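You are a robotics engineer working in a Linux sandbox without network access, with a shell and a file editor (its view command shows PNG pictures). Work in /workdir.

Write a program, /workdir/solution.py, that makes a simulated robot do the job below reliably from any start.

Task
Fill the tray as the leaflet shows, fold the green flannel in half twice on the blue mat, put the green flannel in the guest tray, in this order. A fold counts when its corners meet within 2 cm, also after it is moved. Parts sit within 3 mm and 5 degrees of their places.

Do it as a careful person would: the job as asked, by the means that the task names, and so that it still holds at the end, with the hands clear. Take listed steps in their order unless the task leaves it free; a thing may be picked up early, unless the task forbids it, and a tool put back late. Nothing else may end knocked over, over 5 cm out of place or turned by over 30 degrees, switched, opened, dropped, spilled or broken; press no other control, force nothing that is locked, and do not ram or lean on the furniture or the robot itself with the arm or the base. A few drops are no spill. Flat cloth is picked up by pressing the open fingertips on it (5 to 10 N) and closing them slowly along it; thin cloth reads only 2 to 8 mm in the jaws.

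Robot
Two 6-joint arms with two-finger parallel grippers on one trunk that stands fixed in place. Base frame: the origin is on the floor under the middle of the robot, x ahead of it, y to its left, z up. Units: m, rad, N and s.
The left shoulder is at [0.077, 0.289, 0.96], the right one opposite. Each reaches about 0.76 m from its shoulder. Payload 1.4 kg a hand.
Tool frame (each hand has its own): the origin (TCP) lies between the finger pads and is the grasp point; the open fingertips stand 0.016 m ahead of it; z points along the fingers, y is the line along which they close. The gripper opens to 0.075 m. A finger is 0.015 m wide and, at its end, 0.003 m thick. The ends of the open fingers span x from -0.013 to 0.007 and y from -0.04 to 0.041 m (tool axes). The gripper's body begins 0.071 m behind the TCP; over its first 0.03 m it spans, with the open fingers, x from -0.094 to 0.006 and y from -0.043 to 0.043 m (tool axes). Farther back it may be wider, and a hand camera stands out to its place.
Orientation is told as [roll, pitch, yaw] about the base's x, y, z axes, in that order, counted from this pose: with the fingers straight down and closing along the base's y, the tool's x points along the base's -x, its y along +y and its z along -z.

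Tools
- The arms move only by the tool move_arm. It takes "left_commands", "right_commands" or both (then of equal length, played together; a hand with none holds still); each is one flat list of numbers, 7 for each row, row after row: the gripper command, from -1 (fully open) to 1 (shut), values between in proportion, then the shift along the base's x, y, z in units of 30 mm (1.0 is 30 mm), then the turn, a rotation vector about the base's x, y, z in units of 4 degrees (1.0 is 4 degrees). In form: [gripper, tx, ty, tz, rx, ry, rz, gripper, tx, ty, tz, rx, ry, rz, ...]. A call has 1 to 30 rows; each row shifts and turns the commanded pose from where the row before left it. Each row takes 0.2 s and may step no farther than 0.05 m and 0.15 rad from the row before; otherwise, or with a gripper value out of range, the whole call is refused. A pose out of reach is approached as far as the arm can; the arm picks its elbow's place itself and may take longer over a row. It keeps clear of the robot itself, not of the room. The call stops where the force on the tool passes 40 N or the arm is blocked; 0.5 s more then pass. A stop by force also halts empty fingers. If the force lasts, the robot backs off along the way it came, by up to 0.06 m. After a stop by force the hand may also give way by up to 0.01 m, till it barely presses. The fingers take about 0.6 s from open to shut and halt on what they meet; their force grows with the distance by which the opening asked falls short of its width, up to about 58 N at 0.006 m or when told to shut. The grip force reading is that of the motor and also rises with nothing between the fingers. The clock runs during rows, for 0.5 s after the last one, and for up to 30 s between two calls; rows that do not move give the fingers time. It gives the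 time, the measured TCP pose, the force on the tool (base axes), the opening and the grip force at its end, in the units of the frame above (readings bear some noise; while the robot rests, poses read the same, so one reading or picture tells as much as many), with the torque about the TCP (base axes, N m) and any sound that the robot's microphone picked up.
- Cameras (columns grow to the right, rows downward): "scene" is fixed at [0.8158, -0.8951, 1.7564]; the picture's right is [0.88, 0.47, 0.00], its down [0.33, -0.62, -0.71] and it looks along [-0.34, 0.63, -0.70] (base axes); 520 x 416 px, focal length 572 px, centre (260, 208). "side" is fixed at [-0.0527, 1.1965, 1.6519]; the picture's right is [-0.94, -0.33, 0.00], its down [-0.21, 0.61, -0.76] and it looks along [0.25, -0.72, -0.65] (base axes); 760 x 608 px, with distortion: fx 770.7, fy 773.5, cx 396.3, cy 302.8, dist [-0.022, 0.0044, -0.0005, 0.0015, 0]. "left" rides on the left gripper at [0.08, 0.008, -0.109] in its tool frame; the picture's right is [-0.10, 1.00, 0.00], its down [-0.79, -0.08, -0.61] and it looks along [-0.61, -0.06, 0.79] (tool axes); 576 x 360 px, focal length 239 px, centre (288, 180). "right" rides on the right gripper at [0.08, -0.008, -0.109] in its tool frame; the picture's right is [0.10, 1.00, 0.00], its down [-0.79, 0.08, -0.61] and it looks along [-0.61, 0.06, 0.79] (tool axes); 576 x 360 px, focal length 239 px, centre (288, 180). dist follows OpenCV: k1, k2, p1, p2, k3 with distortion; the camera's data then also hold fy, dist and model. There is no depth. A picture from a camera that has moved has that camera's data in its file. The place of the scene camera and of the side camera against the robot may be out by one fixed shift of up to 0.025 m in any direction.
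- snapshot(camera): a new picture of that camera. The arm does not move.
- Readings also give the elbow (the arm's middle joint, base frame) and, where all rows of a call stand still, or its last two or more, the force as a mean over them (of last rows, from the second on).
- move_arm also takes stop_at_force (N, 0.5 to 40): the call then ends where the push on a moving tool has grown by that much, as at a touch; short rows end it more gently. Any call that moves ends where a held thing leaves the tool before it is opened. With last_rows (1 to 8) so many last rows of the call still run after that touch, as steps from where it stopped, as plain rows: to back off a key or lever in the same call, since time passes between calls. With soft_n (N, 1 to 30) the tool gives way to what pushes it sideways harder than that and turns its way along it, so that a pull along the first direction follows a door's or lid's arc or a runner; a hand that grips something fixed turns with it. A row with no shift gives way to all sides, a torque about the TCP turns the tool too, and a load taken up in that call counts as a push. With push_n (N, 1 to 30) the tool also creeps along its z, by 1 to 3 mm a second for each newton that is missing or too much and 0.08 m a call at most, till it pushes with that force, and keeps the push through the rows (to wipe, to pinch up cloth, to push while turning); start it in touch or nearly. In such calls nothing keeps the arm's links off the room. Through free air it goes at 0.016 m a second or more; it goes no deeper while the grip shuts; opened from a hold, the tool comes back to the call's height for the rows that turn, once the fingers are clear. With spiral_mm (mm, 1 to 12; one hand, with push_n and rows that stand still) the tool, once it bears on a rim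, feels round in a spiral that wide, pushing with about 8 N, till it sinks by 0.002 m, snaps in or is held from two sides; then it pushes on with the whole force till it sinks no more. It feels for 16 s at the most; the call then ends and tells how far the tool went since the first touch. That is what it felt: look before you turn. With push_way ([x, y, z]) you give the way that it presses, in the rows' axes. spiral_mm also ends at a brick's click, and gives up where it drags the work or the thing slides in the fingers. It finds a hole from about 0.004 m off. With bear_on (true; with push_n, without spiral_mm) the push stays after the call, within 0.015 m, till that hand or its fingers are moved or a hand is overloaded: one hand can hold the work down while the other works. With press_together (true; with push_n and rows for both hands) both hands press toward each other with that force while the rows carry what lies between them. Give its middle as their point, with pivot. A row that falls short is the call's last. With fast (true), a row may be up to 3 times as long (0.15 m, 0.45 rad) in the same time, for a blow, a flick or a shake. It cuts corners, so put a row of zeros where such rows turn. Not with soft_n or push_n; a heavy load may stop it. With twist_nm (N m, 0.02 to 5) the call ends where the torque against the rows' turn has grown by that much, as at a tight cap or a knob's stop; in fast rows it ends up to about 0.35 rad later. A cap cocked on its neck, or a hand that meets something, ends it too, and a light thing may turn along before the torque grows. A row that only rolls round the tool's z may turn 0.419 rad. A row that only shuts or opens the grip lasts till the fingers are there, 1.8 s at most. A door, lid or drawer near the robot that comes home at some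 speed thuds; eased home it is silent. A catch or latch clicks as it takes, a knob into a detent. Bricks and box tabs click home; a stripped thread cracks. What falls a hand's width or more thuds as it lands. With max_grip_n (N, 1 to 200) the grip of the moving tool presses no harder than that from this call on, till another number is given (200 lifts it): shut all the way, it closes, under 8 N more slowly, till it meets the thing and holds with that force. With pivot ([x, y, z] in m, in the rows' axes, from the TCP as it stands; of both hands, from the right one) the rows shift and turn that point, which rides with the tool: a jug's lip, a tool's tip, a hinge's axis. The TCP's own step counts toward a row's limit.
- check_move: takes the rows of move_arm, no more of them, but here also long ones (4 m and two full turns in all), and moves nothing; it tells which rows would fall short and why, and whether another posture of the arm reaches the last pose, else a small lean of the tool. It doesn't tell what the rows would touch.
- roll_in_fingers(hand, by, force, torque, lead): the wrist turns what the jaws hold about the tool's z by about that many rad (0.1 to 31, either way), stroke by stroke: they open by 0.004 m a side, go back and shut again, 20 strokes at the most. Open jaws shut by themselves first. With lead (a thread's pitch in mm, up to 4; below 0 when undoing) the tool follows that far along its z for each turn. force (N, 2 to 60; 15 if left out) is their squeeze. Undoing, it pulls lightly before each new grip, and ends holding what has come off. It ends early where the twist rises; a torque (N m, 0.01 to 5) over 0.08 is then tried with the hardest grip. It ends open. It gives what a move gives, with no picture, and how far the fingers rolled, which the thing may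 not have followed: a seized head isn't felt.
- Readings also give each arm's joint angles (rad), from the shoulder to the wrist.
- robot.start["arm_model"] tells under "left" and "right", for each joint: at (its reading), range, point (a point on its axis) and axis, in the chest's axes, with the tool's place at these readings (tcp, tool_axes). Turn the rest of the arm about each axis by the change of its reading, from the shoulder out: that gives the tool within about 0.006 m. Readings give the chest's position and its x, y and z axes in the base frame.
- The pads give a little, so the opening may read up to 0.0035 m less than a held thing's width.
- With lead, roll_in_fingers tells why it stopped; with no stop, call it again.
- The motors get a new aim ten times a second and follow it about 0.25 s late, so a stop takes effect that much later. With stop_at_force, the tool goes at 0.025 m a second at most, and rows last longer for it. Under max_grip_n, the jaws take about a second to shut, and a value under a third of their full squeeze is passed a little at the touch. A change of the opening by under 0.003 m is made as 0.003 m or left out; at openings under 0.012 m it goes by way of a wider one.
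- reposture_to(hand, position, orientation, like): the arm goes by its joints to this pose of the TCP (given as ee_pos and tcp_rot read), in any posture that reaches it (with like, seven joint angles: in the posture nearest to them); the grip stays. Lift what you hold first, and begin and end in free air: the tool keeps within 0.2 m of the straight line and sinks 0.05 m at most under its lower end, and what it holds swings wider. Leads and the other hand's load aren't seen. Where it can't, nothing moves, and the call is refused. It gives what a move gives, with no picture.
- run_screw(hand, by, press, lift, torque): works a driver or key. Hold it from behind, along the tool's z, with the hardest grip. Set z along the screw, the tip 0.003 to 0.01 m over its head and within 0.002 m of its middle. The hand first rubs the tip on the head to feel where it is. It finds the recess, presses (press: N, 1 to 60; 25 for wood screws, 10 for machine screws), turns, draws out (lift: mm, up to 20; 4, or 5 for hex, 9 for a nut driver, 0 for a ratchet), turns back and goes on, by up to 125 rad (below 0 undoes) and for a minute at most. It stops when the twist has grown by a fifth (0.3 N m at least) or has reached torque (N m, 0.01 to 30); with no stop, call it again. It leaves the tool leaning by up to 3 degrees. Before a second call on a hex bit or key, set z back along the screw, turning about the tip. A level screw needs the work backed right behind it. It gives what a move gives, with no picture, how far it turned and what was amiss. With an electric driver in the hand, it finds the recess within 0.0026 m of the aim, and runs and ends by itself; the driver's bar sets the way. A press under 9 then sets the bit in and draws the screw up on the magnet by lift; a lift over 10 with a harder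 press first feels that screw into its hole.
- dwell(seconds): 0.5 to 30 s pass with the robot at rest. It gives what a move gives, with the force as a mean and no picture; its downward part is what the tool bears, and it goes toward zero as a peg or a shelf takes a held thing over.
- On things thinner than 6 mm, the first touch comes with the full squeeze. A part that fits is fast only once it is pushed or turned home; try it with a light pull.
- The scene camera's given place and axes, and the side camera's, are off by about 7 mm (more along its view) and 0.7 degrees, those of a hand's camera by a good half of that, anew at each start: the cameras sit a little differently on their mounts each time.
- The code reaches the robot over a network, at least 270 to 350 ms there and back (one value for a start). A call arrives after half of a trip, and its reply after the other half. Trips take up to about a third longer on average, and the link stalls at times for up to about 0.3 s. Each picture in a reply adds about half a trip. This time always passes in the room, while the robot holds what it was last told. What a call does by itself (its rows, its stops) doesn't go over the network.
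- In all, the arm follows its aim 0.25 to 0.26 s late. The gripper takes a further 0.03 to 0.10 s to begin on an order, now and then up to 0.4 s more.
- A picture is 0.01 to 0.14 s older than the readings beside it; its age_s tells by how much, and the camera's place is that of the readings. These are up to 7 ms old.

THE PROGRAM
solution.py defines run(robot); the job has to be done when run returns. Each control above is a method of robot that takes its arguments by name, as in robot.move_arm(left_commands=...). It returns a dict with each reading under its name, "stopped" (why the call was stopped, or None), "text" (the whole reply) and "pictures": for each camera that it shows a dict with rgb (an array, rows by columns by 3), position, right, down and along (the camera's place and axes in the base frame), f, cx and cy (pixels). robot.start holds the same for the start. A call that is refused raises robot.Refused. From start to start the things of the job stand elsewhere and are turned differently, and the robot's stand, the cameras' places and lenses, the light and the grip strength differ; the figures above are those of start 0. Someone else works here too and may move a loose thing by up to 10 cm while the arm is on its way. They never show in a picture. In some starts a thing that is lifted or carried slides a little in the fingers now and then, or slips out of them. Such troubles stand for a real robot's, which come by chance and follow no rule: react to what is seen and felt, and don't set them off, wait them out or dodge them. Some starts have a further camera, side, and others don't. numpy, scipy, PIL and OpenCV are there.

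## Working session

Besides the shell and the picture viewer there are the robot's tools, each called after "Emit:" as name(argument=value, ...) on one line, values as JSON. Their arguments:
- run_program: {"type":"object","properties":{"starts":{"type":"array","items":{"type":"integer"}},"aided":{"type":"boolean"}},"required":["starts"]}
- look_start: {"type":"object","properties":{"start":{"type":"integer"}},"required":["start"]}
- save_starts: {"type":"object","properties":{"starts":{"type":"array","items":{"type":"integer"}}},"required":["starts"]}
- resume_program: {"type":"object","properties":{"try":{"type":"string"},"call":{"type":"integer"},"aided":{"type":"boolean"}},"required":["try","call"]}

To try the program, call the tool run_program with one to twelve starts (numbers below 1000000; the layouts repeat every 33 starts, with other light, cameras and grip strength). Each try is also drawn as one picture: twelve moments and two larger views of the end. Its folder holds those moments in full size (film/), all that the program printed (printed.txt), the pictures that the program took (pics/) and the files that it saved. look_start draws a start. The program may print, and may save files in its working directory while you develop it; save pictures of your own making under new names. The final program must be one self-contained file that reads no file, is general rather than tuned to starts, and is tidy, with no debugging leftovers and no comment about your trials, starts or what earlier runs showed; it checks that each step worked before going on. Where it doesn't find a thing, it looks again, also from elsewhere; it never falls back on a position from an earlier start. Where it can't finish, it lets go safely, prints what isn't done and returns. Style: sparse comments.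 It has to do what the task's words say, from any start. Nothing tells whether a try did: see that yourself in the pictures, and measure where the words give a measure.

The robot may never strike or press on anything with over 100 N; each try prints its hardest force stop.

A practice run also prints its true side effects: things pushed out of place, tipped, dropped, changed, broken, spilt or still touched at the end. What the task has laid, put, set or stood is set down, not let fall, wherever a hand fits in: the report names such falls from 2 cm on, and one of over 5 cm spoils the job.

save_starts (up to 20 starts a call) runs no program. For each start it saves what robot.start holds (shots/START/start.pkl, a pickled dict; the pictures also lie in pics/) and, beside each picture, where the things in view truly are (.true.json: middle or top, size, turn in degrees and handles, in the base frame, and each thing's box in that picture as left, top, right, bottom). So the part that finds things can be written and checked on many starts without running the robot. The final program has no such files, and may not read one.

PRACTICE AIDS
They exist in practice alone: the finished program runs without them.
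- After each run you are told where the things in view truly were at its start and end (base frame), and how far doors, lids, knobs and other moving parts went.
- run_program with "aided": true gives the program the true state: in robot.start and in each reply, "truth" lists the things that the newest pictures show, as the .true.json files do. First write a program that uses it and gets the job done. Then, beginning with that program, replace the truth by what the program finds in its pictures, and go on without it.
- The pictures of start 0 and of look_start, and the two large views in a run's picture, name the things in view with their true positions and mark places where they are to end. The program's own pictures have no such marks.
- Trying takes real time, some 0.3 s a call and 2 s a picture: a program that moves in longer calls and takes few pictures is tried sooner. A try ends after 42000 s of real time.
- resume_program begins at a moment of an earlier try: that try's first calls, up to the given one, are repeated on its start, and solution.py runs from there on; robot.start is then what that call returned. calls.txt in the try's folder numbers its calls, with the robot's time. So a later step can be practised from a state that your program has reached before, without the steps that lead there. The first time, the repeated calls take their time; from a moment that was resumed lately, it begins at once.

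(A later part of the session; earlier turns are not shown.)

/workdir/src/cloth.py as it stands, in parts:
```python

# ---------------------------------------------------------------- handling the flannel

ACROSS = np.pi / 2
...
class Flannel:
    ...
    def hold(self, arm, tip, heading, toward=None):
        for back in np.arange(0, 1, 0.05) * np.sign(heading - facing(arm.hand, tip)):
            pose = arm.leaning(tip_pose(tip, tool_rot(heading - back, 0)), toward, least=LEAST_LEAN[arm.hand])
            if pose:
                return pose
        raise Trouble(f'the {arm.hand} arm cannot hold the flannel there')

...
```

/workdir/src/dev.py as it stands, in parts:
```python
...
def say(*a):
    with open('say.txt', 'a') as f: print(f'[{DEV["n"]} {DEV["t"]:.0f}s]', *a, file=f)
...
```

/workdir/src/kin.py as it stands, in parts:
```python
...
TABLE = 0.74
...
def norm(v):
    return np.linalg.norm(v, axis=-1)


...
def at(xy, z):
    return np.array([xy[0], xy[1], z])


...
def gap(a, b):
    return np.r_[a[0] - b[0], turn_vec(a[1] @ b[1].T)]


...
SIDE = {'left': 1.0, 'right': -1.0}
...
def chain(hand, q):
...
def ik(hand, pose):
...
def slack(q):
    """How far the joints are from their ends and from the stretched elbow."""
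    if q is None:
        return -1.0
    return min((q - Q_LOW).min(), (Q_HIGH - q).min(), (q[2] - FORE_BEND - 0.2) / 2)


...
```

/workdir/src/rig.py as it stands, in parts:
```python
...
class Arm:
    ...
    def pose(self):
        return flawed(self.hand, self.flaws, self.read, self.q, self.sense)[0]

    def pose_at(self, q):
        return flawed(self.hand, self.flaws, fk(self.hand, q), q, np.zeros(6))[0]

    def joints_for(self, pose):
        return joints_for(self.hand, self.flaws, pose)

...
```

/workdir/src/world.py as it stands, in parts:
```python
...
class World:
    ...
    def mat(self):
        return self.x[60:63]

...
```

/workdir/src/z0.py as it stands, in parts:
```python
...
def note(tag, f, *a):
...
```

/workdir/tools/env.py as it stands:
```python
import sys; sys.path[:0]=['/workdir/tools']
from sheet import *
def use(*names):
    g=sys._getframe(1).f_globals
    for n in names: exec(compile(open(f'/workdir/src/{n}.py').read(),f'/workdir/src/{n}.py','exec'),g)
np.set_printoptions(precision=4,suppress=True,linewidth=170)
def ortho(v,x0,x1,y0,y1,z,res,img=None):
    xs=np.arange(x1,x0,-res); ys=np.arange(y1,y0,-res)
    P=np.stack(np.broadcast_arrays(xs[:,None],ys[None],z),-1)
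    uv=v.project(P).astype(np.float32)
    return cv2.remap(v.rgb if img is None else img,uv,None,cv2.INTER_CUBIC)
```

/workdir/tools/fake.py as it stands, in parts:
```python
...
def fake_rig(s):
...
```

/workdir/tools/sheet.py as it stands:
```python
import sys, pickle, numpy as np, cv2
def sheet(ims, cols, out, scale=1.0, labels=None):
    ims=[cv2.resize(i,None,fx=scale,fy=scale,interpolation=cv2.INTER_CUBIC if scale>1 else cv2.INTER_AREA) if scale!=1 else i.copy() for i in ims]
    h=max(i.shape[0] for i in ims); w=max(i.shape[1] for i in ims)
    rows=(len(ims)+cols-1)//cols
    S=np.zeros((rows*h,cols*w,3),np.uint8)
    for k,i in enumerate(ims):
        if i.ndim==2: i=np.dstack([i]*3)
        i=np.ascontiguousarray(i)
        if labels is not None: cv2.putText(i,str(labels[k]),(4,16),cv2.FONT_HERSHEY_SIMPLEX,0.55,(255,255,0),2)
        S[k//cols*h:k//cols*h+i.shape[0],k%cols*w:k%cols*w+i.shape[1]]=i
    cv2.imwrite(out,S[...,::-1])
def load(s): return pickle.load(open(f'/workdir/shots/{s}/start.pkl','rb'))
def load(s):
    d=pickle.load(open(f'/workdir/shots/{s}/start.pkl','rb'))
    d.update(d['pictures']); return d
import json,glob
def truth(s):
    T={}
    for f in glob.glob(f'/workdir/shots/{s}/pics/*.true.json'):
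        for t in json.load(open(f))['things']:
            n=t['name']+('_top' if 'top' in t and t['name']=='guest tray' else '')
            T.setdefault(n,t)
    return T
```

```bash
cd /workdir
for s in 0 1 2 4 5 8 10 11 15 18 27 31; do echo "s$s: $(grep -E 'TROUBLE|STOP|FOLD|STOWED|near taken|Error' runs/022_start$s/say.txt | sed -e 's/| T.*//' -e 's/\[\([0-9]*\) [0-9]*s\]/\1/' -e 's/TROUBLE//' -e 's/the flannel//' | cut -c1-90 | tr '\n' ';')"; done
```

```text
s0: 45 STOP None ['right hand out of reach, approached as far as the arm can: row 2 (row 2: th;83 near taken ;96  the lower half does not lie flat ;111  a hand cannot pinch  where it lies ;120  a hand cannot pinch  where it lies ;134 near taken ;147  the lower half does not lie flat ;
s1: 73  the right hand cannot pinch  where it lies ;87 near taken ;100  the lower half does not lie flat ;120 near taken ;133  the lower half does not lie flat ;153 near taken ;166  the lower half does not lie flat ;
s2: 45 STOP None ['right hand out of reach, approached as far as the arm can: row 4 (row 4: th;83 near taken ;96  the lower half does not lie flat ;116 near taken ;129  the lower half does not lie flat ;149 near taken ;162  the lower half does not lie flat ;182 near taken ;183  the right arm does not reach there ;
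s4: 36 STOP stopped in row 8 (left hand): the held thing left the tool; the commanded pose is ;81 STOP stopped in row 9 (left hand): the held thing left the tool; the commanded pose is ;84 near taken ;101 FOLD1 ((349,168),(513,127),(459,464),(289,444)) (309,36,301,26,320,292) ;124 FOLD2 ((375,129),(522,137),(476,321),(306,279)) (25,53,65,9,72,23) ;142 STOWED ((-54,-93),(87,-78),(82,73),(-93,63)) (35,80,48,7,54,38) ;
s5: 82 near taken ;91  the right arm does not reach there ;    note('', f, str(e)); f.recover();
s8: 43 STOP None ['right hand out of reach, approached as far as the arm can: row 25 (row 25: ;48 STOP stopped in row 8 (right hand): the held thing left the tool; the commanded pose is;58  the left hand cannot pinch  where it lies ;77 STOP None ['right hand out of reach, approached as far as the arm can: row 25 (row 25: ;118 STOP None ['right hand out of reach, approached as far as the arm can: row 26 (row 26:;132  the left hand cannot pinch  where it lies ;133 STOP None ['right hand out of reach, approached as far as the arm can: row 5 (row 5: t;135 STOP None ['right hand out of reach, approached as far as the arm can: row 1 (row 1: t;136 STOP None ['right hand out of reach, approached as far as the arm can: row 1 (row 1: t;137 STOP None ['left hand out of reach, approached as far as the arm can: row 1 (row 1: th;144 STOP stopped in row 9 (left hand): the held thing left the tool; the commanded pose is;153 STOP None ['right hand out of reach, approached as far as the arm can: row 27 (row 27:;191 STOP stopped in row 9 (right hand): the held thing left the tool; the commanded pose i;194 near taken ;196  the left arm does not reach there ;
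s10: 80 STOP stopped in row 8 (left hand): the held thing left the tool; the commanded pose is ;83 near taken ;96  the lower half does not lie flat ;116 near taken ;129  the lower half does not lie flat ;149 near taken ;162  the lower half does not lie flat ;180 STOP stopped in row 9 (left hand): the held thing left the tool; the commanded pose is;183 near taken ;196  the lower half does not lie flat ;
s11: 43 STOP None ['right hand out of reach, approached as far as the arm can: row 26 (row 26: ;49 STOP stopped in row 9 (right hand): the held thing left the tool; the commanded pose is;63 STOP stopped in row 8 (left hand): the held thing left the tool; the commanded pose is ;85 near taken ;98  the lower half does not lie flat ;116 STOP stopped in row 8 (left hand): the held thing left the tool; the commanded pose is;119 near taken ;132  the lower half does not lie flat ;152 near taken ;165  the lower half does not lie flat ;185  no corner hangs clear ;
s15: 43 STOP None ['right hand out of reach, approached as far as the arm can: row 26 (row 26: ;58  the left hand cannot pinch  where it lies ;59 STOP None ['right hand out of reach, approached as far as the arm can: row 6 (row 6: th;61 STOP None ['right hand out of reach, approached as far as the arm can: row 1 (row 1: th;78 STOP None ['right hand out of reach, approached as far as the arm can: row 26 (row 26: ;93  the left hand cannot pinch  where it lies ;94 STOP None ['right hand out of reach, approached as far as the arm can: row 6 (row 6: th;96 STOP None ['right hand out of reach, approached as far as the arm can: row 1 (row 1: th;112 STOP None ['right hand out of reach, approached as far as the arm can: row 27 (row 27:;146 STOP stopped in row 6 (left hand): the held thing left the tool; the commanded pose is;154 STOP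 None ['right hand out of reach, approached as far as the arm can: row 26 (row 26:;196 STOP None ['right hand out of reach, approached as far as the arm can: row 27 (row 27:;214 STOP stopped in row 8 (left hand): the held thing left the tool; the commanded pose is;
s18: 41  no corner hangs clear ;58  no corner hangs clear ;75  no corner hangs clear ;92  no corner hangs clear ;104 STOP stopped in row 7 (left hand): the held thing left the tool; the commanded pose is;110  no corner hangs clear ;
s27: 43 STOP None ['right hand out of reach, approached as far as the arm can: row 27 (row 27: ;81 STOP stopped in row 9 (left hand): the held thing left the tool; the commanded pose is ;84 near taken ;85  the right arm does not reach there ;100 STOP stopped in row 9 (left hand): the held thing left the tool; the commanded pose is;
s31: 43 STOP None ['right hand out of reach, approached as far as the arm can: row 25 (row 25: ;49 STOP None ['right hand out of reach, approached as far as the arm can: row 24 (row 24: ;56  the right arm does not reach there ;57 STOP None ['right hand out of reach, approached as far as the arm can: row 4 (row 4: th;59 STOP None ['right hand out of reach, approached as far as the arm can: row 1 (row 1: th;79 STOP None ['right hand out of reach, approached as far as the arm can: row 26 (row 26: ;84 STOP None ['right hand out of reach, approached as far as the arm can: row 24 (row 24: ;89 STOP None ['right hand out of reach, approached as far as the arm can: row 24 (row 24: ;92  the lowest corner did not come within reach ;104 STOP stopped in row 8 (left hand): the held thing left the tool; the commanded pose is;119  the right arm does not reach there ;120 STOP None ['right hand out of reach, approached as far as the arm can: row 6 (row 6: t;122 STOP None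 ['right hand out of reach, approached as far as the arm can: row 1 (row 1: t;140  no corner hangs clear ;157  no corner hangs clear ;
```

```bash
cd /workdir; sed -n 1,16p runs/022_start0/say.txt | cut -c1-260; grep -h "STOP None" runs/022_start{8,15,31,2}/say.txt | sed 's/.*as the arm can://' | sed 's/row [0-9]*/row/g; s/[0-9]*, //g' | cut -c1-170 | sort | uniq -c | sort -rn | head -6; grep -h -A12 Traceback runs/022_start5/say.txt | grep -v '\^\^' | cut -c1-150 | head -14; python3 tools/vw.py 022_start0 76 96
```

```text
[28 54s] world [ 0.4571 -0.0002 -0.0026] [ 0.4831  0.4252 -0.0022] [0.455 0.    0.74 ]
[28 54s] station [0.3331 0.1972] [0.2731 0.1452]
[32 60s] SURVEY None 226 [[(467,184) False] [(619,323) False] [(488,428) False] [(450,425) False]] | T ((598,283,8),(509,253,3),(556,227,20),(448,427,4)) open 0.22
[41 95s] length 309 | T ((415,300,253),(311,303,148),(405,223,351),(421,311,446)) open 0.11 | l 3 (49,50,-18) w5.0
[44 106s] tail (5,59) (856,516) True | T ((498,265,3),(333,254,13),(542,262,22),(604,352,97)) open 0.25 | l 3 (47,45,-39) w4.7
[45 108s] STOP None ['right hand out of reach, approached as far as the arm can: row 2 (row 2: the arm would meet the other arm; short by 0.026 m and 0.105 rad)']
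[50 129s] tail taken | T ((491,266,3),(356,255,17),(543,263,21),(604,352,97)) open 0.23 | l 3 (47,45,-38) w4.7 | r 1 (-3,-15,5) w7.0
[57 152s] apex (103,164) (988,-155) | T ((432,363,10),(515,207,115),(560,394,3),(543,517,4)) open 0.34 | r 1 (-8,-14,2) w6.5
[63 175s] apex taken | T ((453,349,19),(516,206,114),(553,392,3),(543,517,3)) open 0.34 | l 0 (-5,-4,6) w6.3 | r 1 (-7,-14,2) w6.5
[74 206s] SURVEY [(377,215) (415,523)] 724 [[(377,215) True] [(524,179) False] [(605,195) True] [(605,509) True] [(415,523) True]] | T ((487,482,10),(522,181,5),(376,213,3),(413,526,3)) open 0.67
[77 215s] corner right (377,212) (0,-3) | T ((487,481,10),(522,180,5),(376,212,3),(413,525,3)) open 0.67
[78 215s] corner left (413,523) (-2,-0) | T ((486,482,10),(521,181,5),(375,213,3),(412,526,3)) open 0.67
[83 232s] near taken | T ((465,480,11),(504,186,5),(398,202,29),(429,512,12)) open 0.57 | l 3 (-0,14,-0) w6.5 | r 2 (-3,-23,14) w4.0
[88 242s] laid [None (310,516)] | T ((309,519,3),(316,204,3),(479,203,123),(497,514,122)) open 0.64 | l 3 (-1,14,1) w6.3 | r 2 (-11,-22,11) w4.0
[92 251s] laid [None (314,518)] | T ((314,521,3),(315,206,3),(480,205,128),(498,516,122)) open 0.63 | l 3 (-1,14,1) w6.3 | r 2 (-12,-22,11) w4.0
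[96 260s] laid [None (309,521)] | T ((309,524,4),(324,208,3),(481,207,124),(499,517,123)) open 0.64 | l 3 (-0,14,1) w6.3 | r 2 (-12,-23,7) w4.0
      3  row (row: the arm would meet the other arm; short by 0.006 m and 0.0 rad)']
      2  row (row: the arm would meet the other arm; short by 0.02 m and 0.035 rad)']
      2  row (row: the arm would meet the other arm; short by 0.012 m and 0.017 rad)']
      2  row (row: the arm would meet the other arm; short by 0.006 m and 0.017 rad)']
      2  row (row: the arm would meet the other arm; short by 0.005 m and 0.017 rad)']
      2  row (row: the arm would meet the other arm; short by 0.004 m and 0.0 rad)']
[91 253s] Traceback (most recent call last):
  File "solution.py", line 1578, in run
    f.fold_once(ends)
  File "solution.py", line 1452, in fold_once
    self.both([(0.08, 0.31), (-0.03, 0.31)], span, headings, origin, rest=4)
  File "solution.py", line 1311, in both
    self.carry({arm: [[x + ahead, y + aside, TABLE + z] for ahead, z in path]
                for arm, aside in ((self.right, 0), (self.left, span))}, headings, **options)
  File "solution.py", line 1288, in carry
--
Traceback (most recent call last):
  File "solution.py", line 1628, in run
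    try: _run(Spy(robot))
  File "solution.py", line 1591, in run
[77, 78, 83, 87, 88, 91, 92, 95, 96]
```

View /workdir/v/a.png

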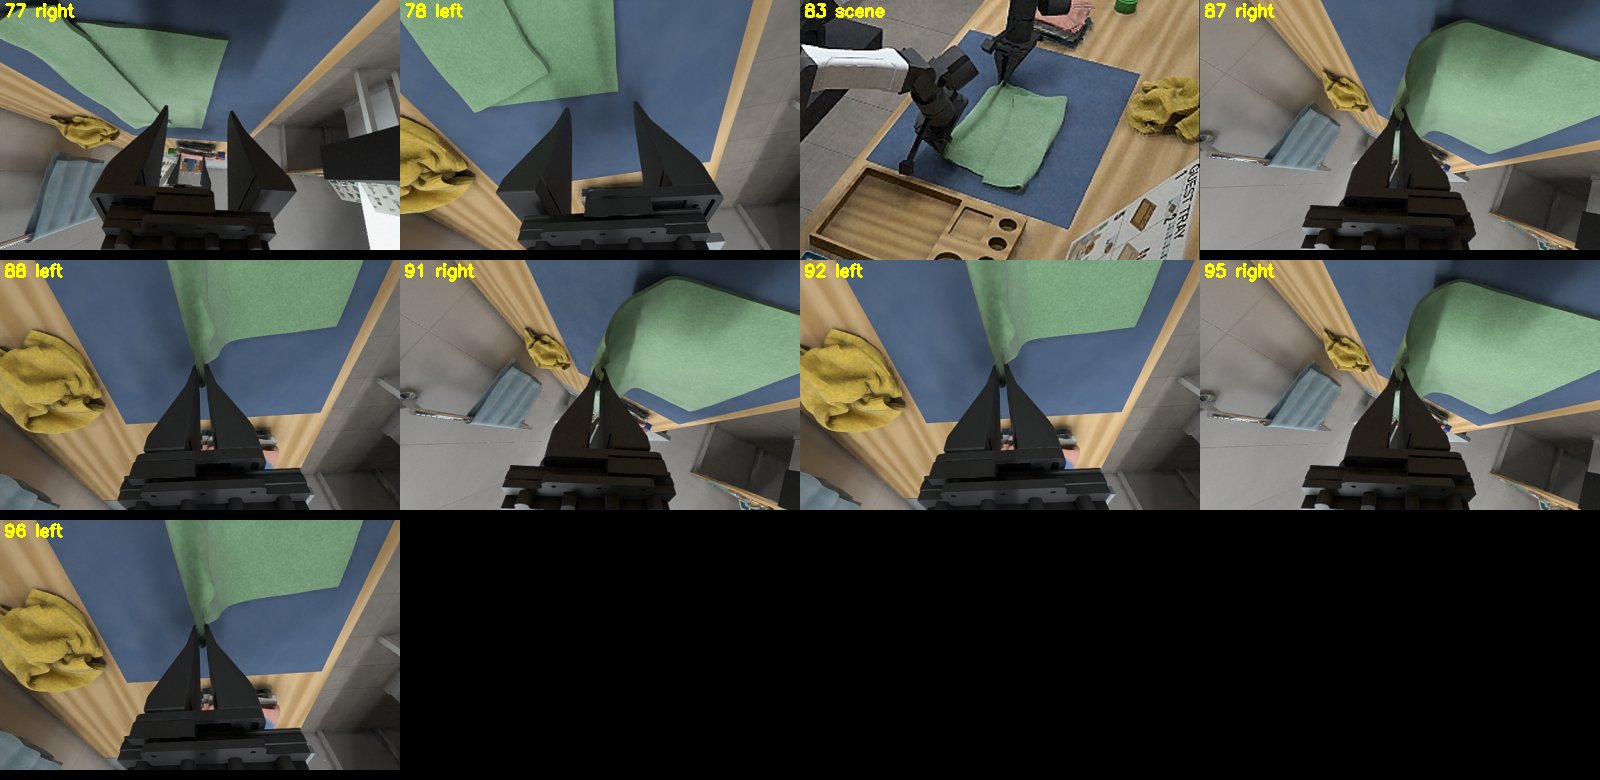

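```bash
cd /workdir/tools; cat > f2.py <<'E'
from env import *
use('kin','cam','world','rig')
import re
def segs(hand,pose):
    q=ik(hand,pose); (p,R),P,_=chain(hand,q)
    return dict(up=(P[1],P[2]),fore=(P[2],P[3]),wr=(P[3],P[4]),hand=(P[4],p+R@[-.044,0,-.07]),fing=(p+R@[-.03,0,-.06],p),cam=(p+R@[-.02,0,-.12],p+R@[.08,0,-.11]))
def dist(a,b):
    s=np.linspace(0,1,21)[:,None]
    return norm((a[0]+s*(a[1]-a[0]))[:,None]-(b[0]+s*(b[1]-b[0]))[None]).min()
for d in sorted(glob.glob('/workdir/runs/022*')):
    N=pickle.load(open(d+'/notes.pkl','rb')); T=open(d+'/say.txt').read().split('\n')
    idx=[i for i,l in enumerate(T) if '| T' in l]
    for (tag,a,c,arms),i in zip(N,idx):
        if tag in('tail','tail taken','apex taken') and i<22:
            L,R=segs('left',arms['left'][0]),segs('right',arms['right'][0])
            ds=sorted((round(dist(L[x],R[y])*1000),x,y) for x in L for y in R)[:2]
            stop=re.findall(r'short by ([\d.]+)',T[i-1])
            if ds[0][0]<135 or stop: print(d[-7:],tag,stop,ds,a if tag=='tail' and 0 else '')
E
python3 f2.py | sed "s/'//g"; cd ..; grep -h "near taken" runs/022*/say.txt | sed 's/.*open [0-9.]* |//' | head -24 | paste - - 
```

```text
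_start0 tail taken [0.026] [(156, cam, hand), (156, cam, wr)] 
_start0 apex taken [] [(116, cam, hand), (118, cam, fing)] 
_start1 apex taken [] [(113, cam, hand), (117, cam, fing)] 
start10 apex taken [] [(114, cam, hand), (115, cam, fing)] 
start11 tail [0.004] [(141, up, hand), (141, up, wr)] 
start11 apex taken [] [(115, cam, hand), (117, cam, fing)] 
start15 tail [0.007] [(149, up, hand), (149, up, wr)] 
start15 tail [0.004] [(149, up, hand), (149, up, wr)] 
_start2 tail taken [0.018] [(142, up, fore), (142, up, wr)] 
_start2 apex taken [] [(113, cam, fing), (113, cam, hand)] 
start27 tail [0.006] [(132, up, hand), (133, up, wr)] 
start27 apex taken [] [(117, cam, hand), (118, cam, fing)] 
start31 tail [0.006] [(131, up, hand), (136, up, wr)] 
start31 tail [0.009] [(144, up, hand), (144, up, wr)] 
start31 tail [0.005] [(130, up, hand), (136, up, wr)] 
start31 tail [0.025] [(144, up, hand), (146, up, wr)] 
start31 tail [0.012] [(143, up, hand), (144, up, wr)] 
_start4 apex taken [] [(112, cam, fing), (112, cam, hand)] 
_start5 apex taken [] [(113, cam, hand), (117, cam, fing)] 
_start8 tail [0.012] [(163, up, hand), (163, up, wr)] 
_start8 tail [0.006] [(162, up, hand), (162, up, wr)] 
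_start8 apex taken [] [(95, cam, fing), (130, cam, hand)] 
_start8 tail [0.027] [(160, up, hand), (160, up, wr)] 
 l 3 (-0,14,-0) w6.5 | r 2 (-3,-23,14) w4.0	 l 0 (-2,14,-2) w6.3 | r 1 (1,-21,2) w4.3
 l 3 (-1,9,-0) w4.2 | r 2 (-2,-18,-2) w4.2	 l 0 (-2,13,1) w5.1 | r 1 (1,-21,5) w4.2
 l 3 (-1,9,6) w3.7 | r 2 (-0,-22,0) w4.4	 l 3 (-7,7,1) w5.0 | r 2 (4,-15,1) w3.9
 l 0 (-5,11,-1) w4.0 | r 1 (-2,-20,5) w5.2	 l 3 (-4,14,-1) w4.1 | r 2 (-2,-22,-4) w6.0
 l 0 (-6,10,1) w6.0 | r 1 (-1,-18,6) w4.2	 l 3 (2,9,0) w6.1 | r 2 (1,-20,22) w2.9
 l 0 (1,1,13) w5.4 | r 1 (1,-25,10) w3.8	 l 3 (3,12,1) w4.2 | r 2 (1,-27,2) w4.2
 l 3 (-2,13,-0) w5.9 | r 2 (-2,-16,5) w5.6	 l 0 (-5,13,1) w5.9 | r 1 (-1,-20,4) w5.6
 l 3 (-3,13,-1) w4.0 | r 2 (-4,-21,3) w6.2	 l 0 (-4,11,-1) w5.9 | r 1 (-0,-18,3) w4.0
 l 3 (-1,10,6) w4.0 | r 2 (-4,-26,6) w4.3	 l 3 (4,3,-2) w5.0 | r 2 (3,-13,12) w7.9
 l 3 (-0,13,-3) w5.6 | r 2 (-0,-30,1) w4.5	 l 3 (-3,-13,-1) w6.1 | r 2 (-5,-23,4) w5.9
```

```bash
cd /workdir/tools; cat >> f2.py <<'E'
print()
for d in sorted(glob.glob('/workdir/runs/022*')):
    N=pickle.load(open(d+'/notes.pkl','rb')); T=open(d+'/say.txt').read().split('\n')
    idx=[i for i,l in enumerate(T) if '| T' in l]
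    for (tag,a,c,arms),i in list(zip(N,idx))[:12]:
        if tag=='tail':
            L,R=segs('left',arms['left'][0]),segs('right',arms['right'][0])
            stop=re.findall(r'short by ([\d.]+)',T[i-1])
            print('@',d[-3:],stop,[(x,y,round(dist(L[x],R[y])*1000)) for x,y in (('up','hand'),('up','wr'),('fore','wr'),('fore','hand'),('up','fing'))],(R['wr'][1]*1000).round(),(L['up'][1]*1000).round())
E
python3 f2.py | grep @ | sed "s/'//g"; grep -h "STOP None" ../runs/022_start8/say.txt | head -1; grep -n "^4[1-5]" ../runs/022_start8/calls.txt | cut -c1-200
```

```text
@ rt0 [] [(up, hand, 153), (up, wr, 153), (fore, wr, 162), (fore, hand, 162), (up, fing, 191)] [ 293.  161. 1025.] [ 314.  311. 1083.]
@ rt1 [] [(up, hand, 185), (up, wr, 185), (fore, wr, 185), (fore, hand, 185), (up, fing, 224)] [ 330.  114. 1027.] [ 316.  292. 1078.]
@ t10 [] [(up, hand, 150), (up, wr, 152), (fore, wr, 172), (fore, hand, 172), (up, fing, 179)] [ 257.  159. 1030.] [ 310.  312. 1089.]
@ t11 [0.004] [(up, hand, 141), (up, wr, 141), (fore, wr, 165), (fore, hand, 170), (up, fing, 181)] [ 260.  194. 1026.] [ 286.  331. 1123.]
@ t15 [0.007] [(up, hand, 149), (up, wr, 149), (fore, wr, 163), (fore, hand, 164), (up, fing, 185)] [ 288.  192. 1032.] [ 297.  338. 1106.]
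@ t15 [0.004] [(up, hand, 149), (up, wr, 149), (fore, wr, 163), (fore, hand, 164), (up, fing, 185)] [ 287.  192. 1033.] [ 296.  338. 1107.]
@ rt2 [] [(up, hand, 178), (up, wr, 179), (fore, wr, 193), (fore, hand, 193), (up, fing, 207)] [ 256.  116. 1027.] [ 303.  288. 1100.]
@ t27 [0.006] [(up, hand, 132), (up, wr, 133), (fore, wr, 163), (fore, hand, 163), (up, fing, 166)] [ 260.  203. 1026.] [ 300.  343. 1100.]
@ t31 [0.006] [(up, hand, 131), (up, wr, 136), (fore, wr, 162), (fore, hand, 162), (up, fing, 160)] [ 263.  198. 1026.] [ 309.  342. 1085.]
@ t31 [0.009] [(up, hand, 144), (up, wr, 144), (fore, wr, 156), (fore, hand, 156), (up, fing, 179)] [ 285.  178. 1031.] [ 303.  316. 1101.]
@ t31 [0.005] [(up, hand, 130), (up, wr, 136), (fore, wr, 165), (fore, hand, 162), (up, fing, 155)] [ 259.  195. 1026.] [ 313.  342. 1077.]
@ t31 [0.025] [(up, hand, 144), (up, wr, 146), (fore, wr, 155), (fore, hand, 154), (up, fing, 176)] [ 294.  172. 1028.] [ 316.  317. 1078.]
@ t31 [0.012] [(up, hand, 143), (up, wr, 144), (fore, wr, 155), (fore, hand, 155), (up, fing, 175)] [ 288.  175. 1031.] [ 310.  317. 1089.]
@ rt4 [] [(up, hand, 181), (up, wr, 181), (fore, wr, 185), (fore, hand, 186), (up, fing, 220)] [ 295.  119. 1025.] [ 305.  290. 1097.]
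@ rt5 [] [(up, hand, 158), (up, wr, 158), (fore, wr, 163), (fore, hand, 163), (up, fing, 200)] [ 310.  170. 1027.] [ 307.  320. 1093.]
@ rt8 [0.012] [(up, hand, 163), (up, wr, 163), (fore, wr, 167), (fore, hand, 168), (up, fing, 204)] [ 311.  170. 1035.] [ 302.  324. 1101.]
@ rt8 [0.006] [(up, hand, 162), (up, wr, 162), (fore, wr, 167), (fore, hand, 168), (up, fing, 204)] [ 310.  170. 1027.] [ 307.  324. 1092.]
[43 109s] STOP None ['right hand out of reach, approached as far as the arm can: row 25 (row 25: the arm would meet the other arm; short by 0.012 m and 0.017 rad)']
41:41 97.0 s move_arm
42:42 102.6 s move_arm
43:43 108.7 s move_arm
44:44 109.1 s snapshot
45:45 112.3 s move_arm
```

```bash
cd /workdir; grep -hE "length" runs/022_start18/say.txt | cut -c1-150; echo; grep -hE "length" runs/022_start{1,2,4,5,8,10,11,15,27,31}/say.txt | sed 's/| T.*open [0-9.]* |//; s/\[.*s\] length//' | paste - - - -; grep -B2 -E "cannot pinch" runs/022_start{8,15}/say.txt -h | grep -E "apex" | cut -c1-150;  python3 tools/vw.py 022_start18 30 112 left,right
```

```text
[41 100s] length 195 | T ((326,273,255),(426,232,264),(379,268,406),(330,219,354)) open 0.11 | l 2 (46,56,-59) w6.0
[58 159s] length 222 | T ((356,218,230),(390,298,271),(344,281,464),(328,223,410)) open 0.12 | l 3 (-6,8,-54) w5.2
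[75 217s] length 264 | T ((271,265,251),(312,224,380),(341,231,471),(282,144,240)) open 0.12 | l 2 (7,18,5) w3.1
[92 270s] length 180 | T ((270,208,273),(323,212,393),(313,248,414),(314,168,307)) open 0.12 | l 2 (-22,33,-51) w11.7
[110 319s] length 228 | T ((334,177,255),(364,222,219),(340,246,298),(340,175,318)) open 0.13 | l 3 (7,-39,-137) w8.6

 330  l 3 (18,79,-25) w4.4	 300  l 3 (78,62,-39) w4.7	 306  l 3 (84,47,-51) w5.4	 330  l 3 (73,12,-48) w3.7
 303  l 3 (67,6,-102) w3.2	 297  l 1 (-17,10,-31) w6.1	 303  l 2 (-51,-46,-81) w4.7	 372  l 3 (54,23,20) w4.0
 318  l 3 (59,65,-43) w4.1	 327  l 3 (73,11,-48) w4.8	 243  l 2 (20,-30,-111) w4.2	 276  l 3 (81,5,-50) w4.4
 273  l 1 (-59,14,-67) w4.8	 381  l 0 (53,-2,33) w3.7	 291  l 2 (-19,-3,10) w6.8	 378  l 2 (31,41,32) w3.7
 330  l 3 (67,76,-24) w2.9	 363  l 0 (62,16,-20) w3.6	 408  l 3 (5,4,7) w3.6	 336  l 3 (50,4,20) w6.5
 297  l 3 (82,28,-70) w6.1	 303  l 1 (-25,-19,-63) w3.7	 309  l 1 (-31,19,-25) w4.1	 267  l 3 (-16,1,22) w5.1
 255  l 3 (-33,36,-24) w2.4			
[58 145s] apex (134,62) (827,562) | T ((475,213,107),(492,232,101),(496,377,3),(513,462,3)) open 0.25 | r 1 (-6,-13,-6) w6.3
[132 394s] apex (49,68) (939,344) | T ((362,285,11),(486,230,102),(463,458,11),(458,585,3)) open 0.56 | r 1 (-16,-21,-6) w4.0
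[58 144s] apex (93,107) (999,-32) | T ((388,371,4),(473,262,106),(454,485,3),(510,546,3)) open 0.36 | r 1 (-11,-21,-10) w3.7
[93 251s] apex (66,51) (963,270) | T ((418,539,10),(492,390,18),(475,309,121),(361,303,11)) open 0.44 | r 2 (-11,25,1) w3.7
[30, 32, 40, 47, 49, 57, 64, 66, 74, 81, 83, 91, 98, 100, 109]
```

View /workdir/v/a.png

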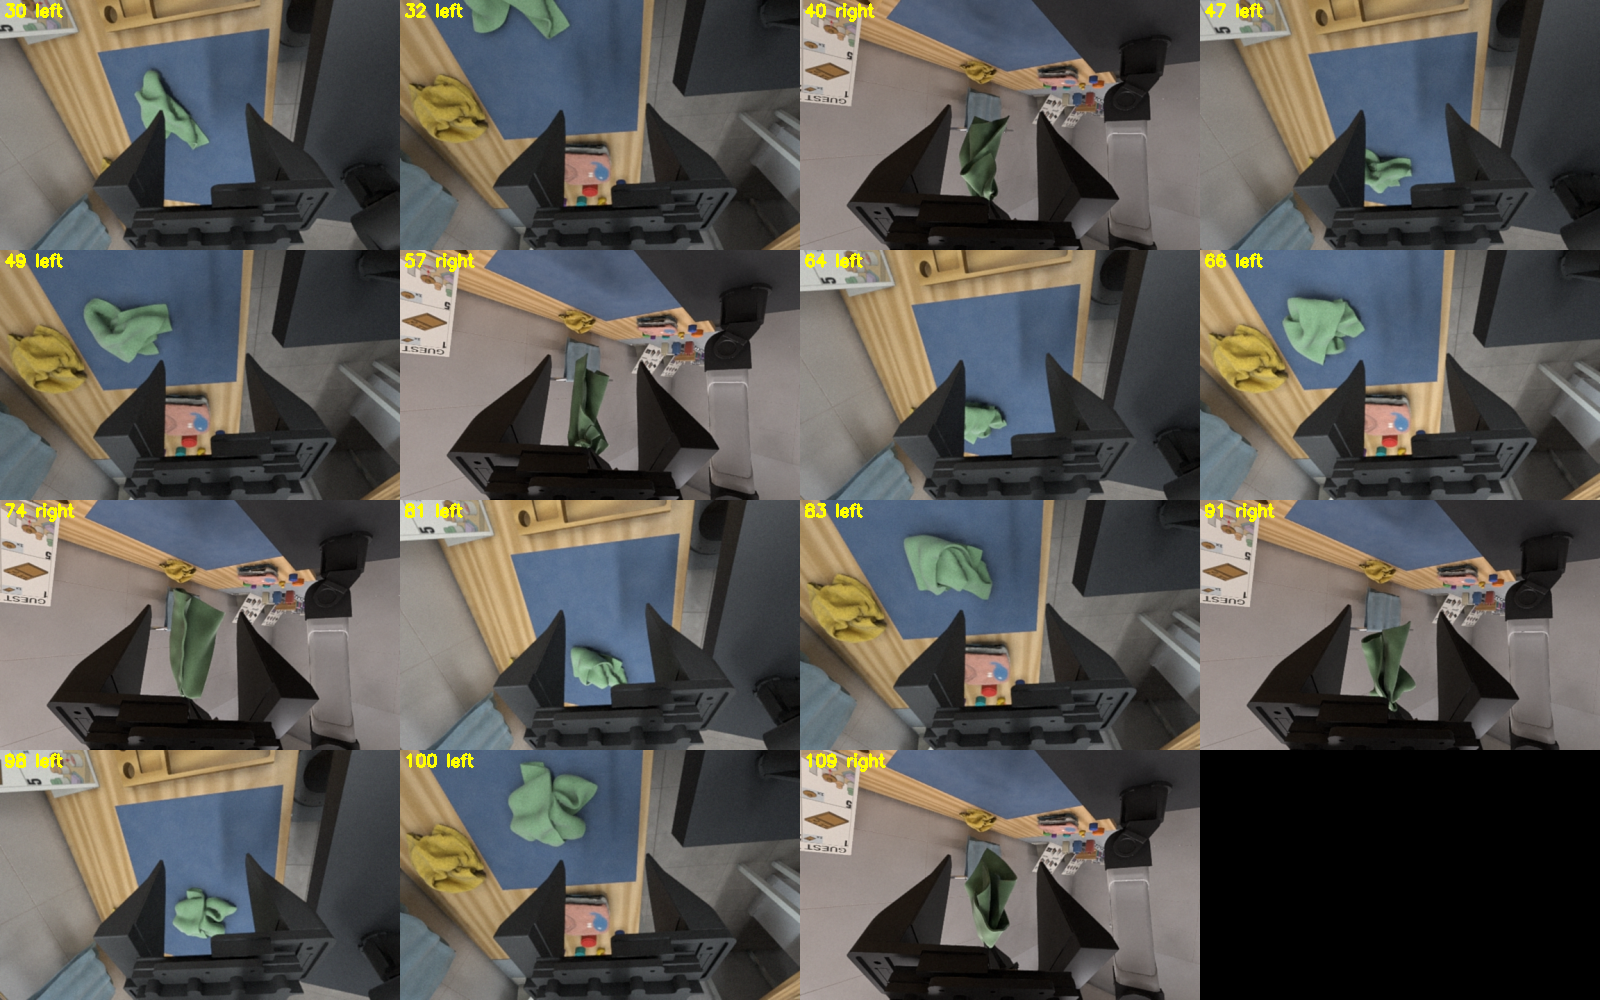

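```bash
cd /workdir/tools; ls ../runs/022_start5/ ../runs/022_start27 | grep rig; cat > f3.py <<'E'
from fake import *
import fake
d=pickle.load(open(sys.argv[2],'rb'))[0][2]
rig=fake_rig(int(sys.argv[1])); f=Flannel(rig); L,R=f.left,f.right
for h in SIDE: rig.arms[h].flaws=d['arms'][h][2]['flaws']
o=np.array([max(f.mat_corner[0] + 0.045, 0.27), f.station[1] + 0.025])
for x,z in ((.08,.12),(.08,.2),(.08,.26),(.08,.31),(.05,.31),(.02,.31),(-.03,.31),(-.03,.287),(.03,.264),(.1,.2),(.18,.12)):
    p=f.hold(R,at(o+[x,0],TABLE+z),ACROSS); q=R.joints_for(p); print(x,z,q.round(2),'lean %.2f'%np.arccos(-p[1][2,2]),'slack %.3f'%slack(q),'back',(gap(R.pose_at(q),p)*1000).round(1))
E
python3 f3.py 5 ../runs/022_start5/rig_7*.pkl; grep -hE "tail " ../runs/022_start31/say.txt | cut -c1-130 | head
```

```text
rig_74.pkl
rig_73.pkl
0.08 0.12 [ 0.99  1.19  0.53  0.74  1.6  -0.5 ] lean 0.73 slack 0.046 back [ 0.   0.1  0.1  0.3 -0.2  0. ]
0.08 0.2 [ 0.99  1.05  0.56  0.76  1.6  -0.51] lean 0.83 slack 0.059 back [ 0.   0.1  0.1  0.3 -0.2  0. ]
0.08 0.26 [ 0.99  0.95  0.57  0.74  1.61 -0.51] lean 0.93 slack 0.067 back [ 0.   0.   0.1  0.3 -0.2  0. ]
0.08 0.31 [ 0.99  0.87  0.59  0.7   1.61 -0.51] lean 1.03 slack 0.077 back [ 0.   0.   0.1  0.3 -0.2  0. ]
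0.05 0.31 [ 1.02  0.82  0.63  0.76  1.61 -0.47] lean 0.98 slack 0.093 back [ 0.   0.   0.1  0.3 -0.2  0. ]
0.02 0.31 [ 1.06  0.8   0.63  0.83  1.6  -0.43] lean 0.93 slack 0.095 back [ 0.   0.   0.1  0.3 -0.2  0. ]
-0.03 0.31 [ 1.13  0.77  0.63  0.94  1.6  -0.36] lean 0.85 slack 0.093 back [ 0.   0.   0.1  0.4 -0.2  0. ]
-0.03 0.287 [ 1.13  0.8   0.62  0.96  1.6  -0.36] lean 0.80 slack 0.091 back [ 0.   0.1  0.1  0.4 -0.2  0. ]
0.03 0.264 [ 1.05  0.87  0.64  0.83  1.6  -0.45] lean 0.85 slack 0.098 back [ 0.   0.   0.1  0.3 -0.2  0. ]
0.1 0.2 [ 0.97  1.05  0.59  0.67  1.61 -0.53] lean 0.88 slack 0.076 back [ 0.   0.   0.1  0.3 -0.2  0. ]
0.18 0.12 [ 0.88  1.28  0.55  0.35  1.62 -0.62] lean 1.00 slack 0.055 back [ 0.   0.   0.1  0.2 -0.2  0. ]
[44 103s] tail (-1,49) (782,623) False | T ((394,213,15),(305,291,18),(410,320,29),(567,382,23)) open 0.27 | l 3 (52,13,-104) w6.1
[50 125s] tail (-2,8) (710,704) True | T ((386,145,11),(298,255,15),(425,261,20),(568,337,22)) open 0.28 | l 3 (52,18,-104) w6.1
[56 144s] tail taken | T ((397,167,37),(320,262,25),(428,285,10),(567,340,22)) open 0.27 | l 3 (51,20,-103) w6.1 | r 1 (7,-22,11) 
[80 216s] tail (-42,105) (901,434) False | T ((375,282,3),(478,339,90),(526,276,25),(252,357,12)) open 0.3 | l 1 (-40,-28,-42) w3.
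[85 238s] tail (14,58) (883,469) False | T ((410,240,13),(514,292,82),(570,207,39),(304,316,12)) open 0.32 | l 1 (-42,-28,-45) w3.
[90 258s] tail (6,73) (911,411) False | T ((432,215,60),(499,290,88),(477,220,47),(296,334,11)) open 0.28 | l 1 (-43,-31,-42) w3.7
[113 330s] tail (11,-8) (945,326) True | T ((420,386,29),(484,390,130),(305,252,3),(345,307,23)) open 0.29 | l 1 (-34,21,3) w4.1
[119 348s] tail taken | T ((422,390,29),(488,393,133),(331,260,8),(329,311,8)) open 0.27 | l 1 (-30,24,6) w4.1 | r 2 (-0,4,-3) w5.
```

```bash
cd /workdir; sed -n '/near taken/,$p' runs/022_start4/say.txt | cut -c1-230; grep -h -m1 -E "\] tail \(" runs/022*/say.txt | sed 's/| T.*//; s/.*tail//' | paste -s; python3 tools/vw.py 022_start4 88 150
```

```text
[84 237s] near taken | T ((491,436,13),(511,190,44),(355,152,26),(342,457,10)) open 0.64 | l 3 (4,3,-2) w5.0 | r 2 (3,-13,12) w7.9
[89 248s] laid [(381,148) (302,445)] | T ((311,447,8),(381,148,6),(487,163,123),(502,468,118)) open 0.56 | l 3 (6,4,-1) w5.0 | r 2 (-2,-15,6) w7.6
[92 252s] laid [(379,149) (305,446)] | T ((312,448,8),(381,148,6),(473,161,89),(408,449,78)) open 0.51 | l 3 (4,6,-2) w5.0 | r 2 (-1,-15,8) w7.6
[94 256s] down [(-0,-3,21) (-3,-1,20)] | T ((312,448,8),(381,147,6),(419,151,31),(353,436,18)) open 0.49 | l 3 (3,5,-2) w5.0 | r 2 (1,-13,10) w6.8
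[101 273s] FOLD1 ((349,168),(513,127),(459,464),(289,444)) (309,36,301,26,320,292) | T ((312,448,8),(378,146,4),(414,145,7),(334,435,10)) open 0.5
[111 298s] end taken | T ((331,451,11),(375,149,4),(416,151,10),(338,435,29)) open 0.47 | l 3 (-26,7,18) w6.8
[115 313s] still corner (338,142) (-11,-26) | T ((343,373,110),(375,149,4),(416,152,10),(348,346,117)) open 0.37 | l 3 (-31,-11,23) w6.5
[117 317s] down2 (4,-1,27) | T ((359,202,44),(376,148,3),(418,150,10),(371,173,26)) open 0.27 | l 3 (-30,-30,-1) w6.5
[124 331s] FOLD2 ((375,129),(522,137),(476,321),(306,279)) (25,53,65,9,72,23) | T ((369,148,19),(386,130,4),(439,133,6),(377,151,18)) open 0.28
[132 353s] spine taken | T ((374,163,27),(384,132,4),(436,142,10),(381,167,24)) open 0.25 | l 3 (-16,-104,1) w11.2
[135 362s] over bay | T ((369,-253,126),(340,-123,11),(374,-175,30),(385,-249,117)) open 0.15 | l 3 (-24,-80,-54) w10.8
[142 382s] STOWED ((-54,-93),(87,-78),(82,73),(-93,63)) (35,80,48,7,54,38) | T ((330,-150,31),(335,-115,12),(370,-187,11),(336,-153,28)) open 0.25
[144 387s] cpu 10.257785335
 (5,59) (856,516) True 	 (11,38) (816,578) True 	 (-5,45) (732,681) True 	 (-8,26) (876,482) True 	 (-21,-32) (735,678) True 	 (-24,39) (893,451) True 	 (5,16) (711,703) True 	 (-1,49) (782,623) False 	 (1,28) (864,503) True 	 (-10,35) (820,573) True 	 (-0,7) (925,381) True 
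[88, 89, 91, 92, 94, 99, 101, 103, 105, 111, 114, 117, 122, 124, 126, 132, 135, 140, 142, 144]
```

View /workdir/v/a.png

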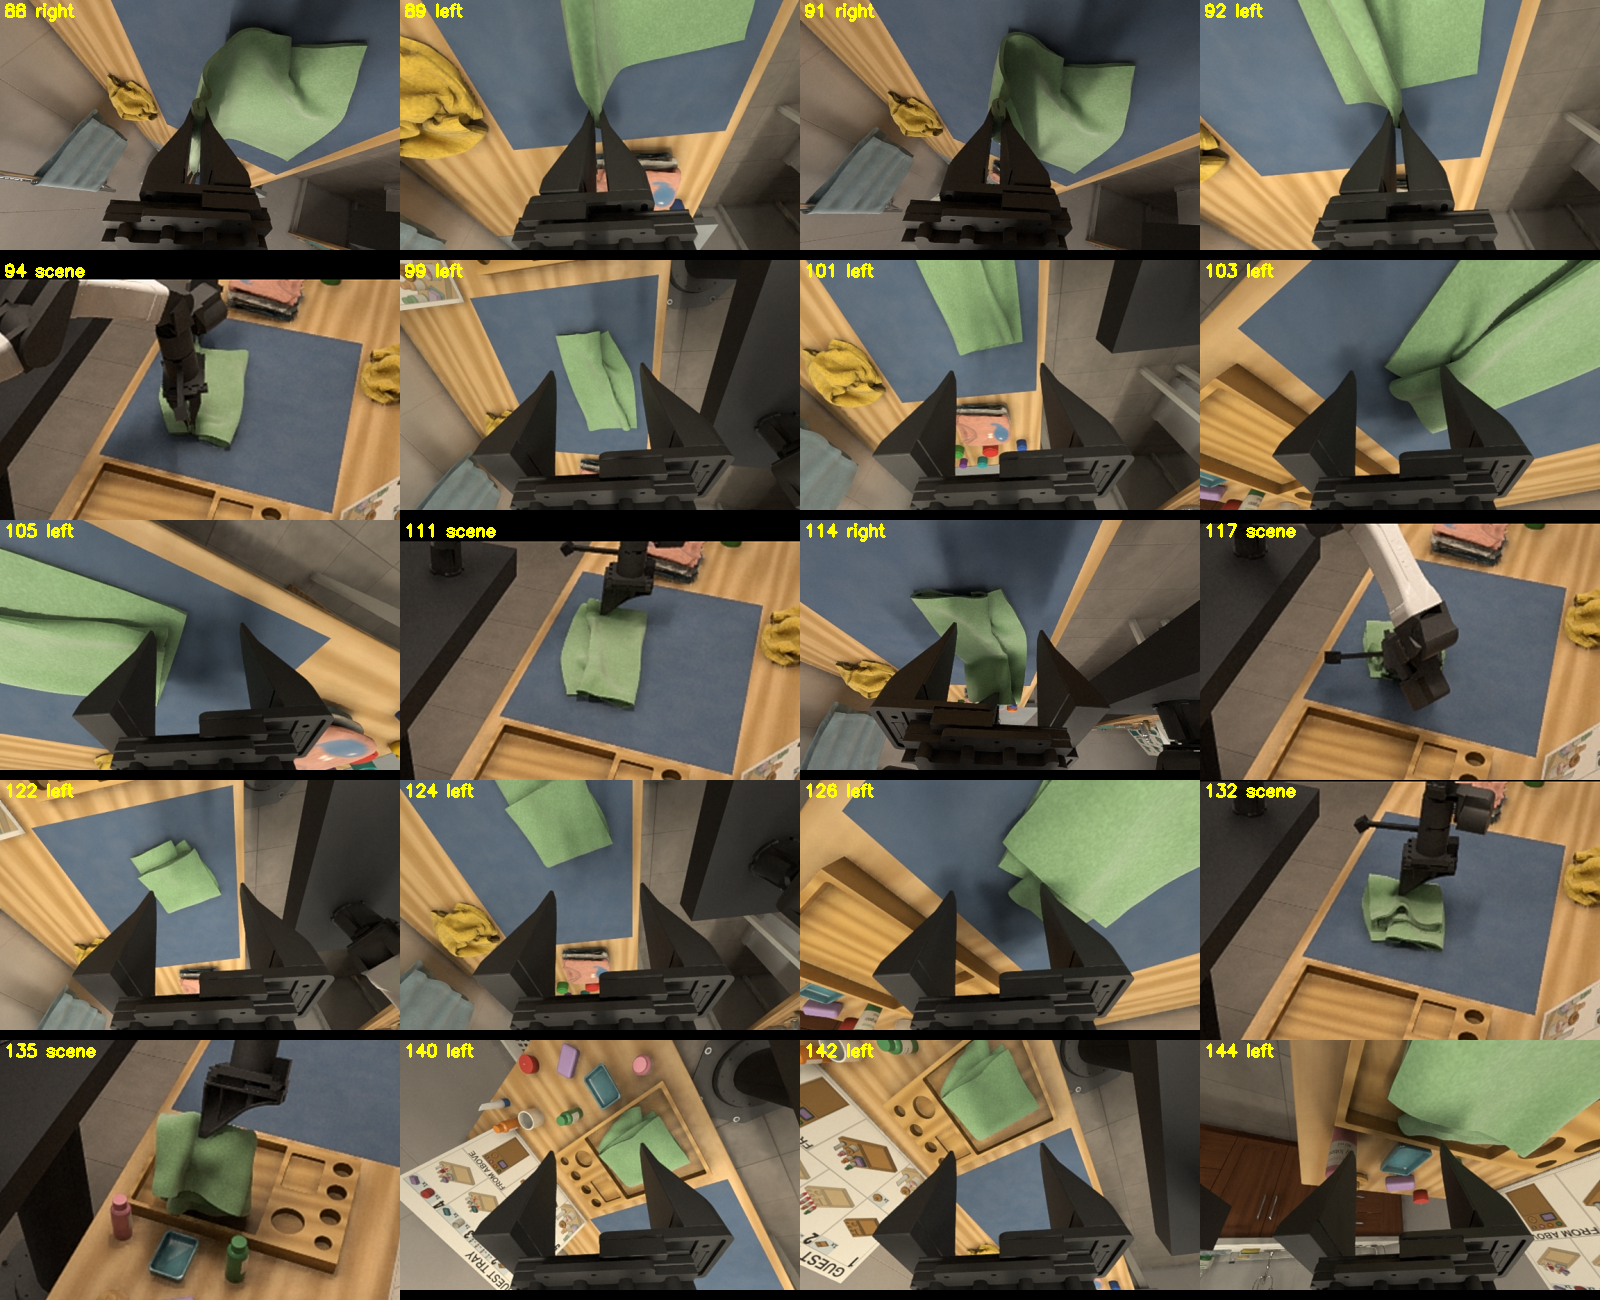

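```bash
cd /workdir; grep -h "held thing" runs/022_start{4,10}/say.txt | head -2 | cut -c1-400; python3 - <<'E'
import pickle,numpy as np,glob
np.set_printoptions(precision=0,suppress=True)
for s in (0,10,11,1):
    T=open(f'/workdir/runs/022_start{s}/say.txt').read().split('\n'); idx=[i for i,l in enumerate(T) if '| T' in l]
    for (tag,a,c,arms),i in zip(pickle.load(open(f'/workdir/runs/022_start{s}/notes.pkl','rb')),idx):
        if tag=='near taken': print(s,T[i-1][:60] if 'STOP' in T[i-1] else '',[((p[0]+.016*p[1][:,2])[2]-.74).round(3) for p,w in arms.values()])
E
```

```text
[36 76s] STOP stopped in row 8 (left hand): the held thing left the tool; the commanded pose is now the measured one []
[81 229s] STOP stopped in row 9 (left hand): the held thing left the tool; the commanded pose is now the measured one []
0  [np.float64(0.012), np.float64(0.015)]
0  [np.float64(0.014), np.float64(0.016)]
10 [80 221s] STOP stopped in row 8 (left hand): the held thing  [np.float64(0.015), np.float64(0.015)]
10  [np.float64(0.014), np.float64(0.01)]
10  [np.float64(0.016), np.float64(0.01)]
10 [180 515s] STOP stopped in row 9 (left hand): the held thing [np.float64(0.013), np.float64(0.011)]
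11  [np.float64(0.011), np.float64(0.009)]
11 [116 330s] STOP stopped in row 8 (left hand): the held thing [np.float64(0.012), np.float64(0.016)]
11  [np.float64(0.013), np.float64(0.013)]
1  [np.float64(0.013), np.float64(0.012)]
1  [np.float64(0.015), np.float64(0.018)]
1  [np.float64(0.015), np.float64(0.019)]
```

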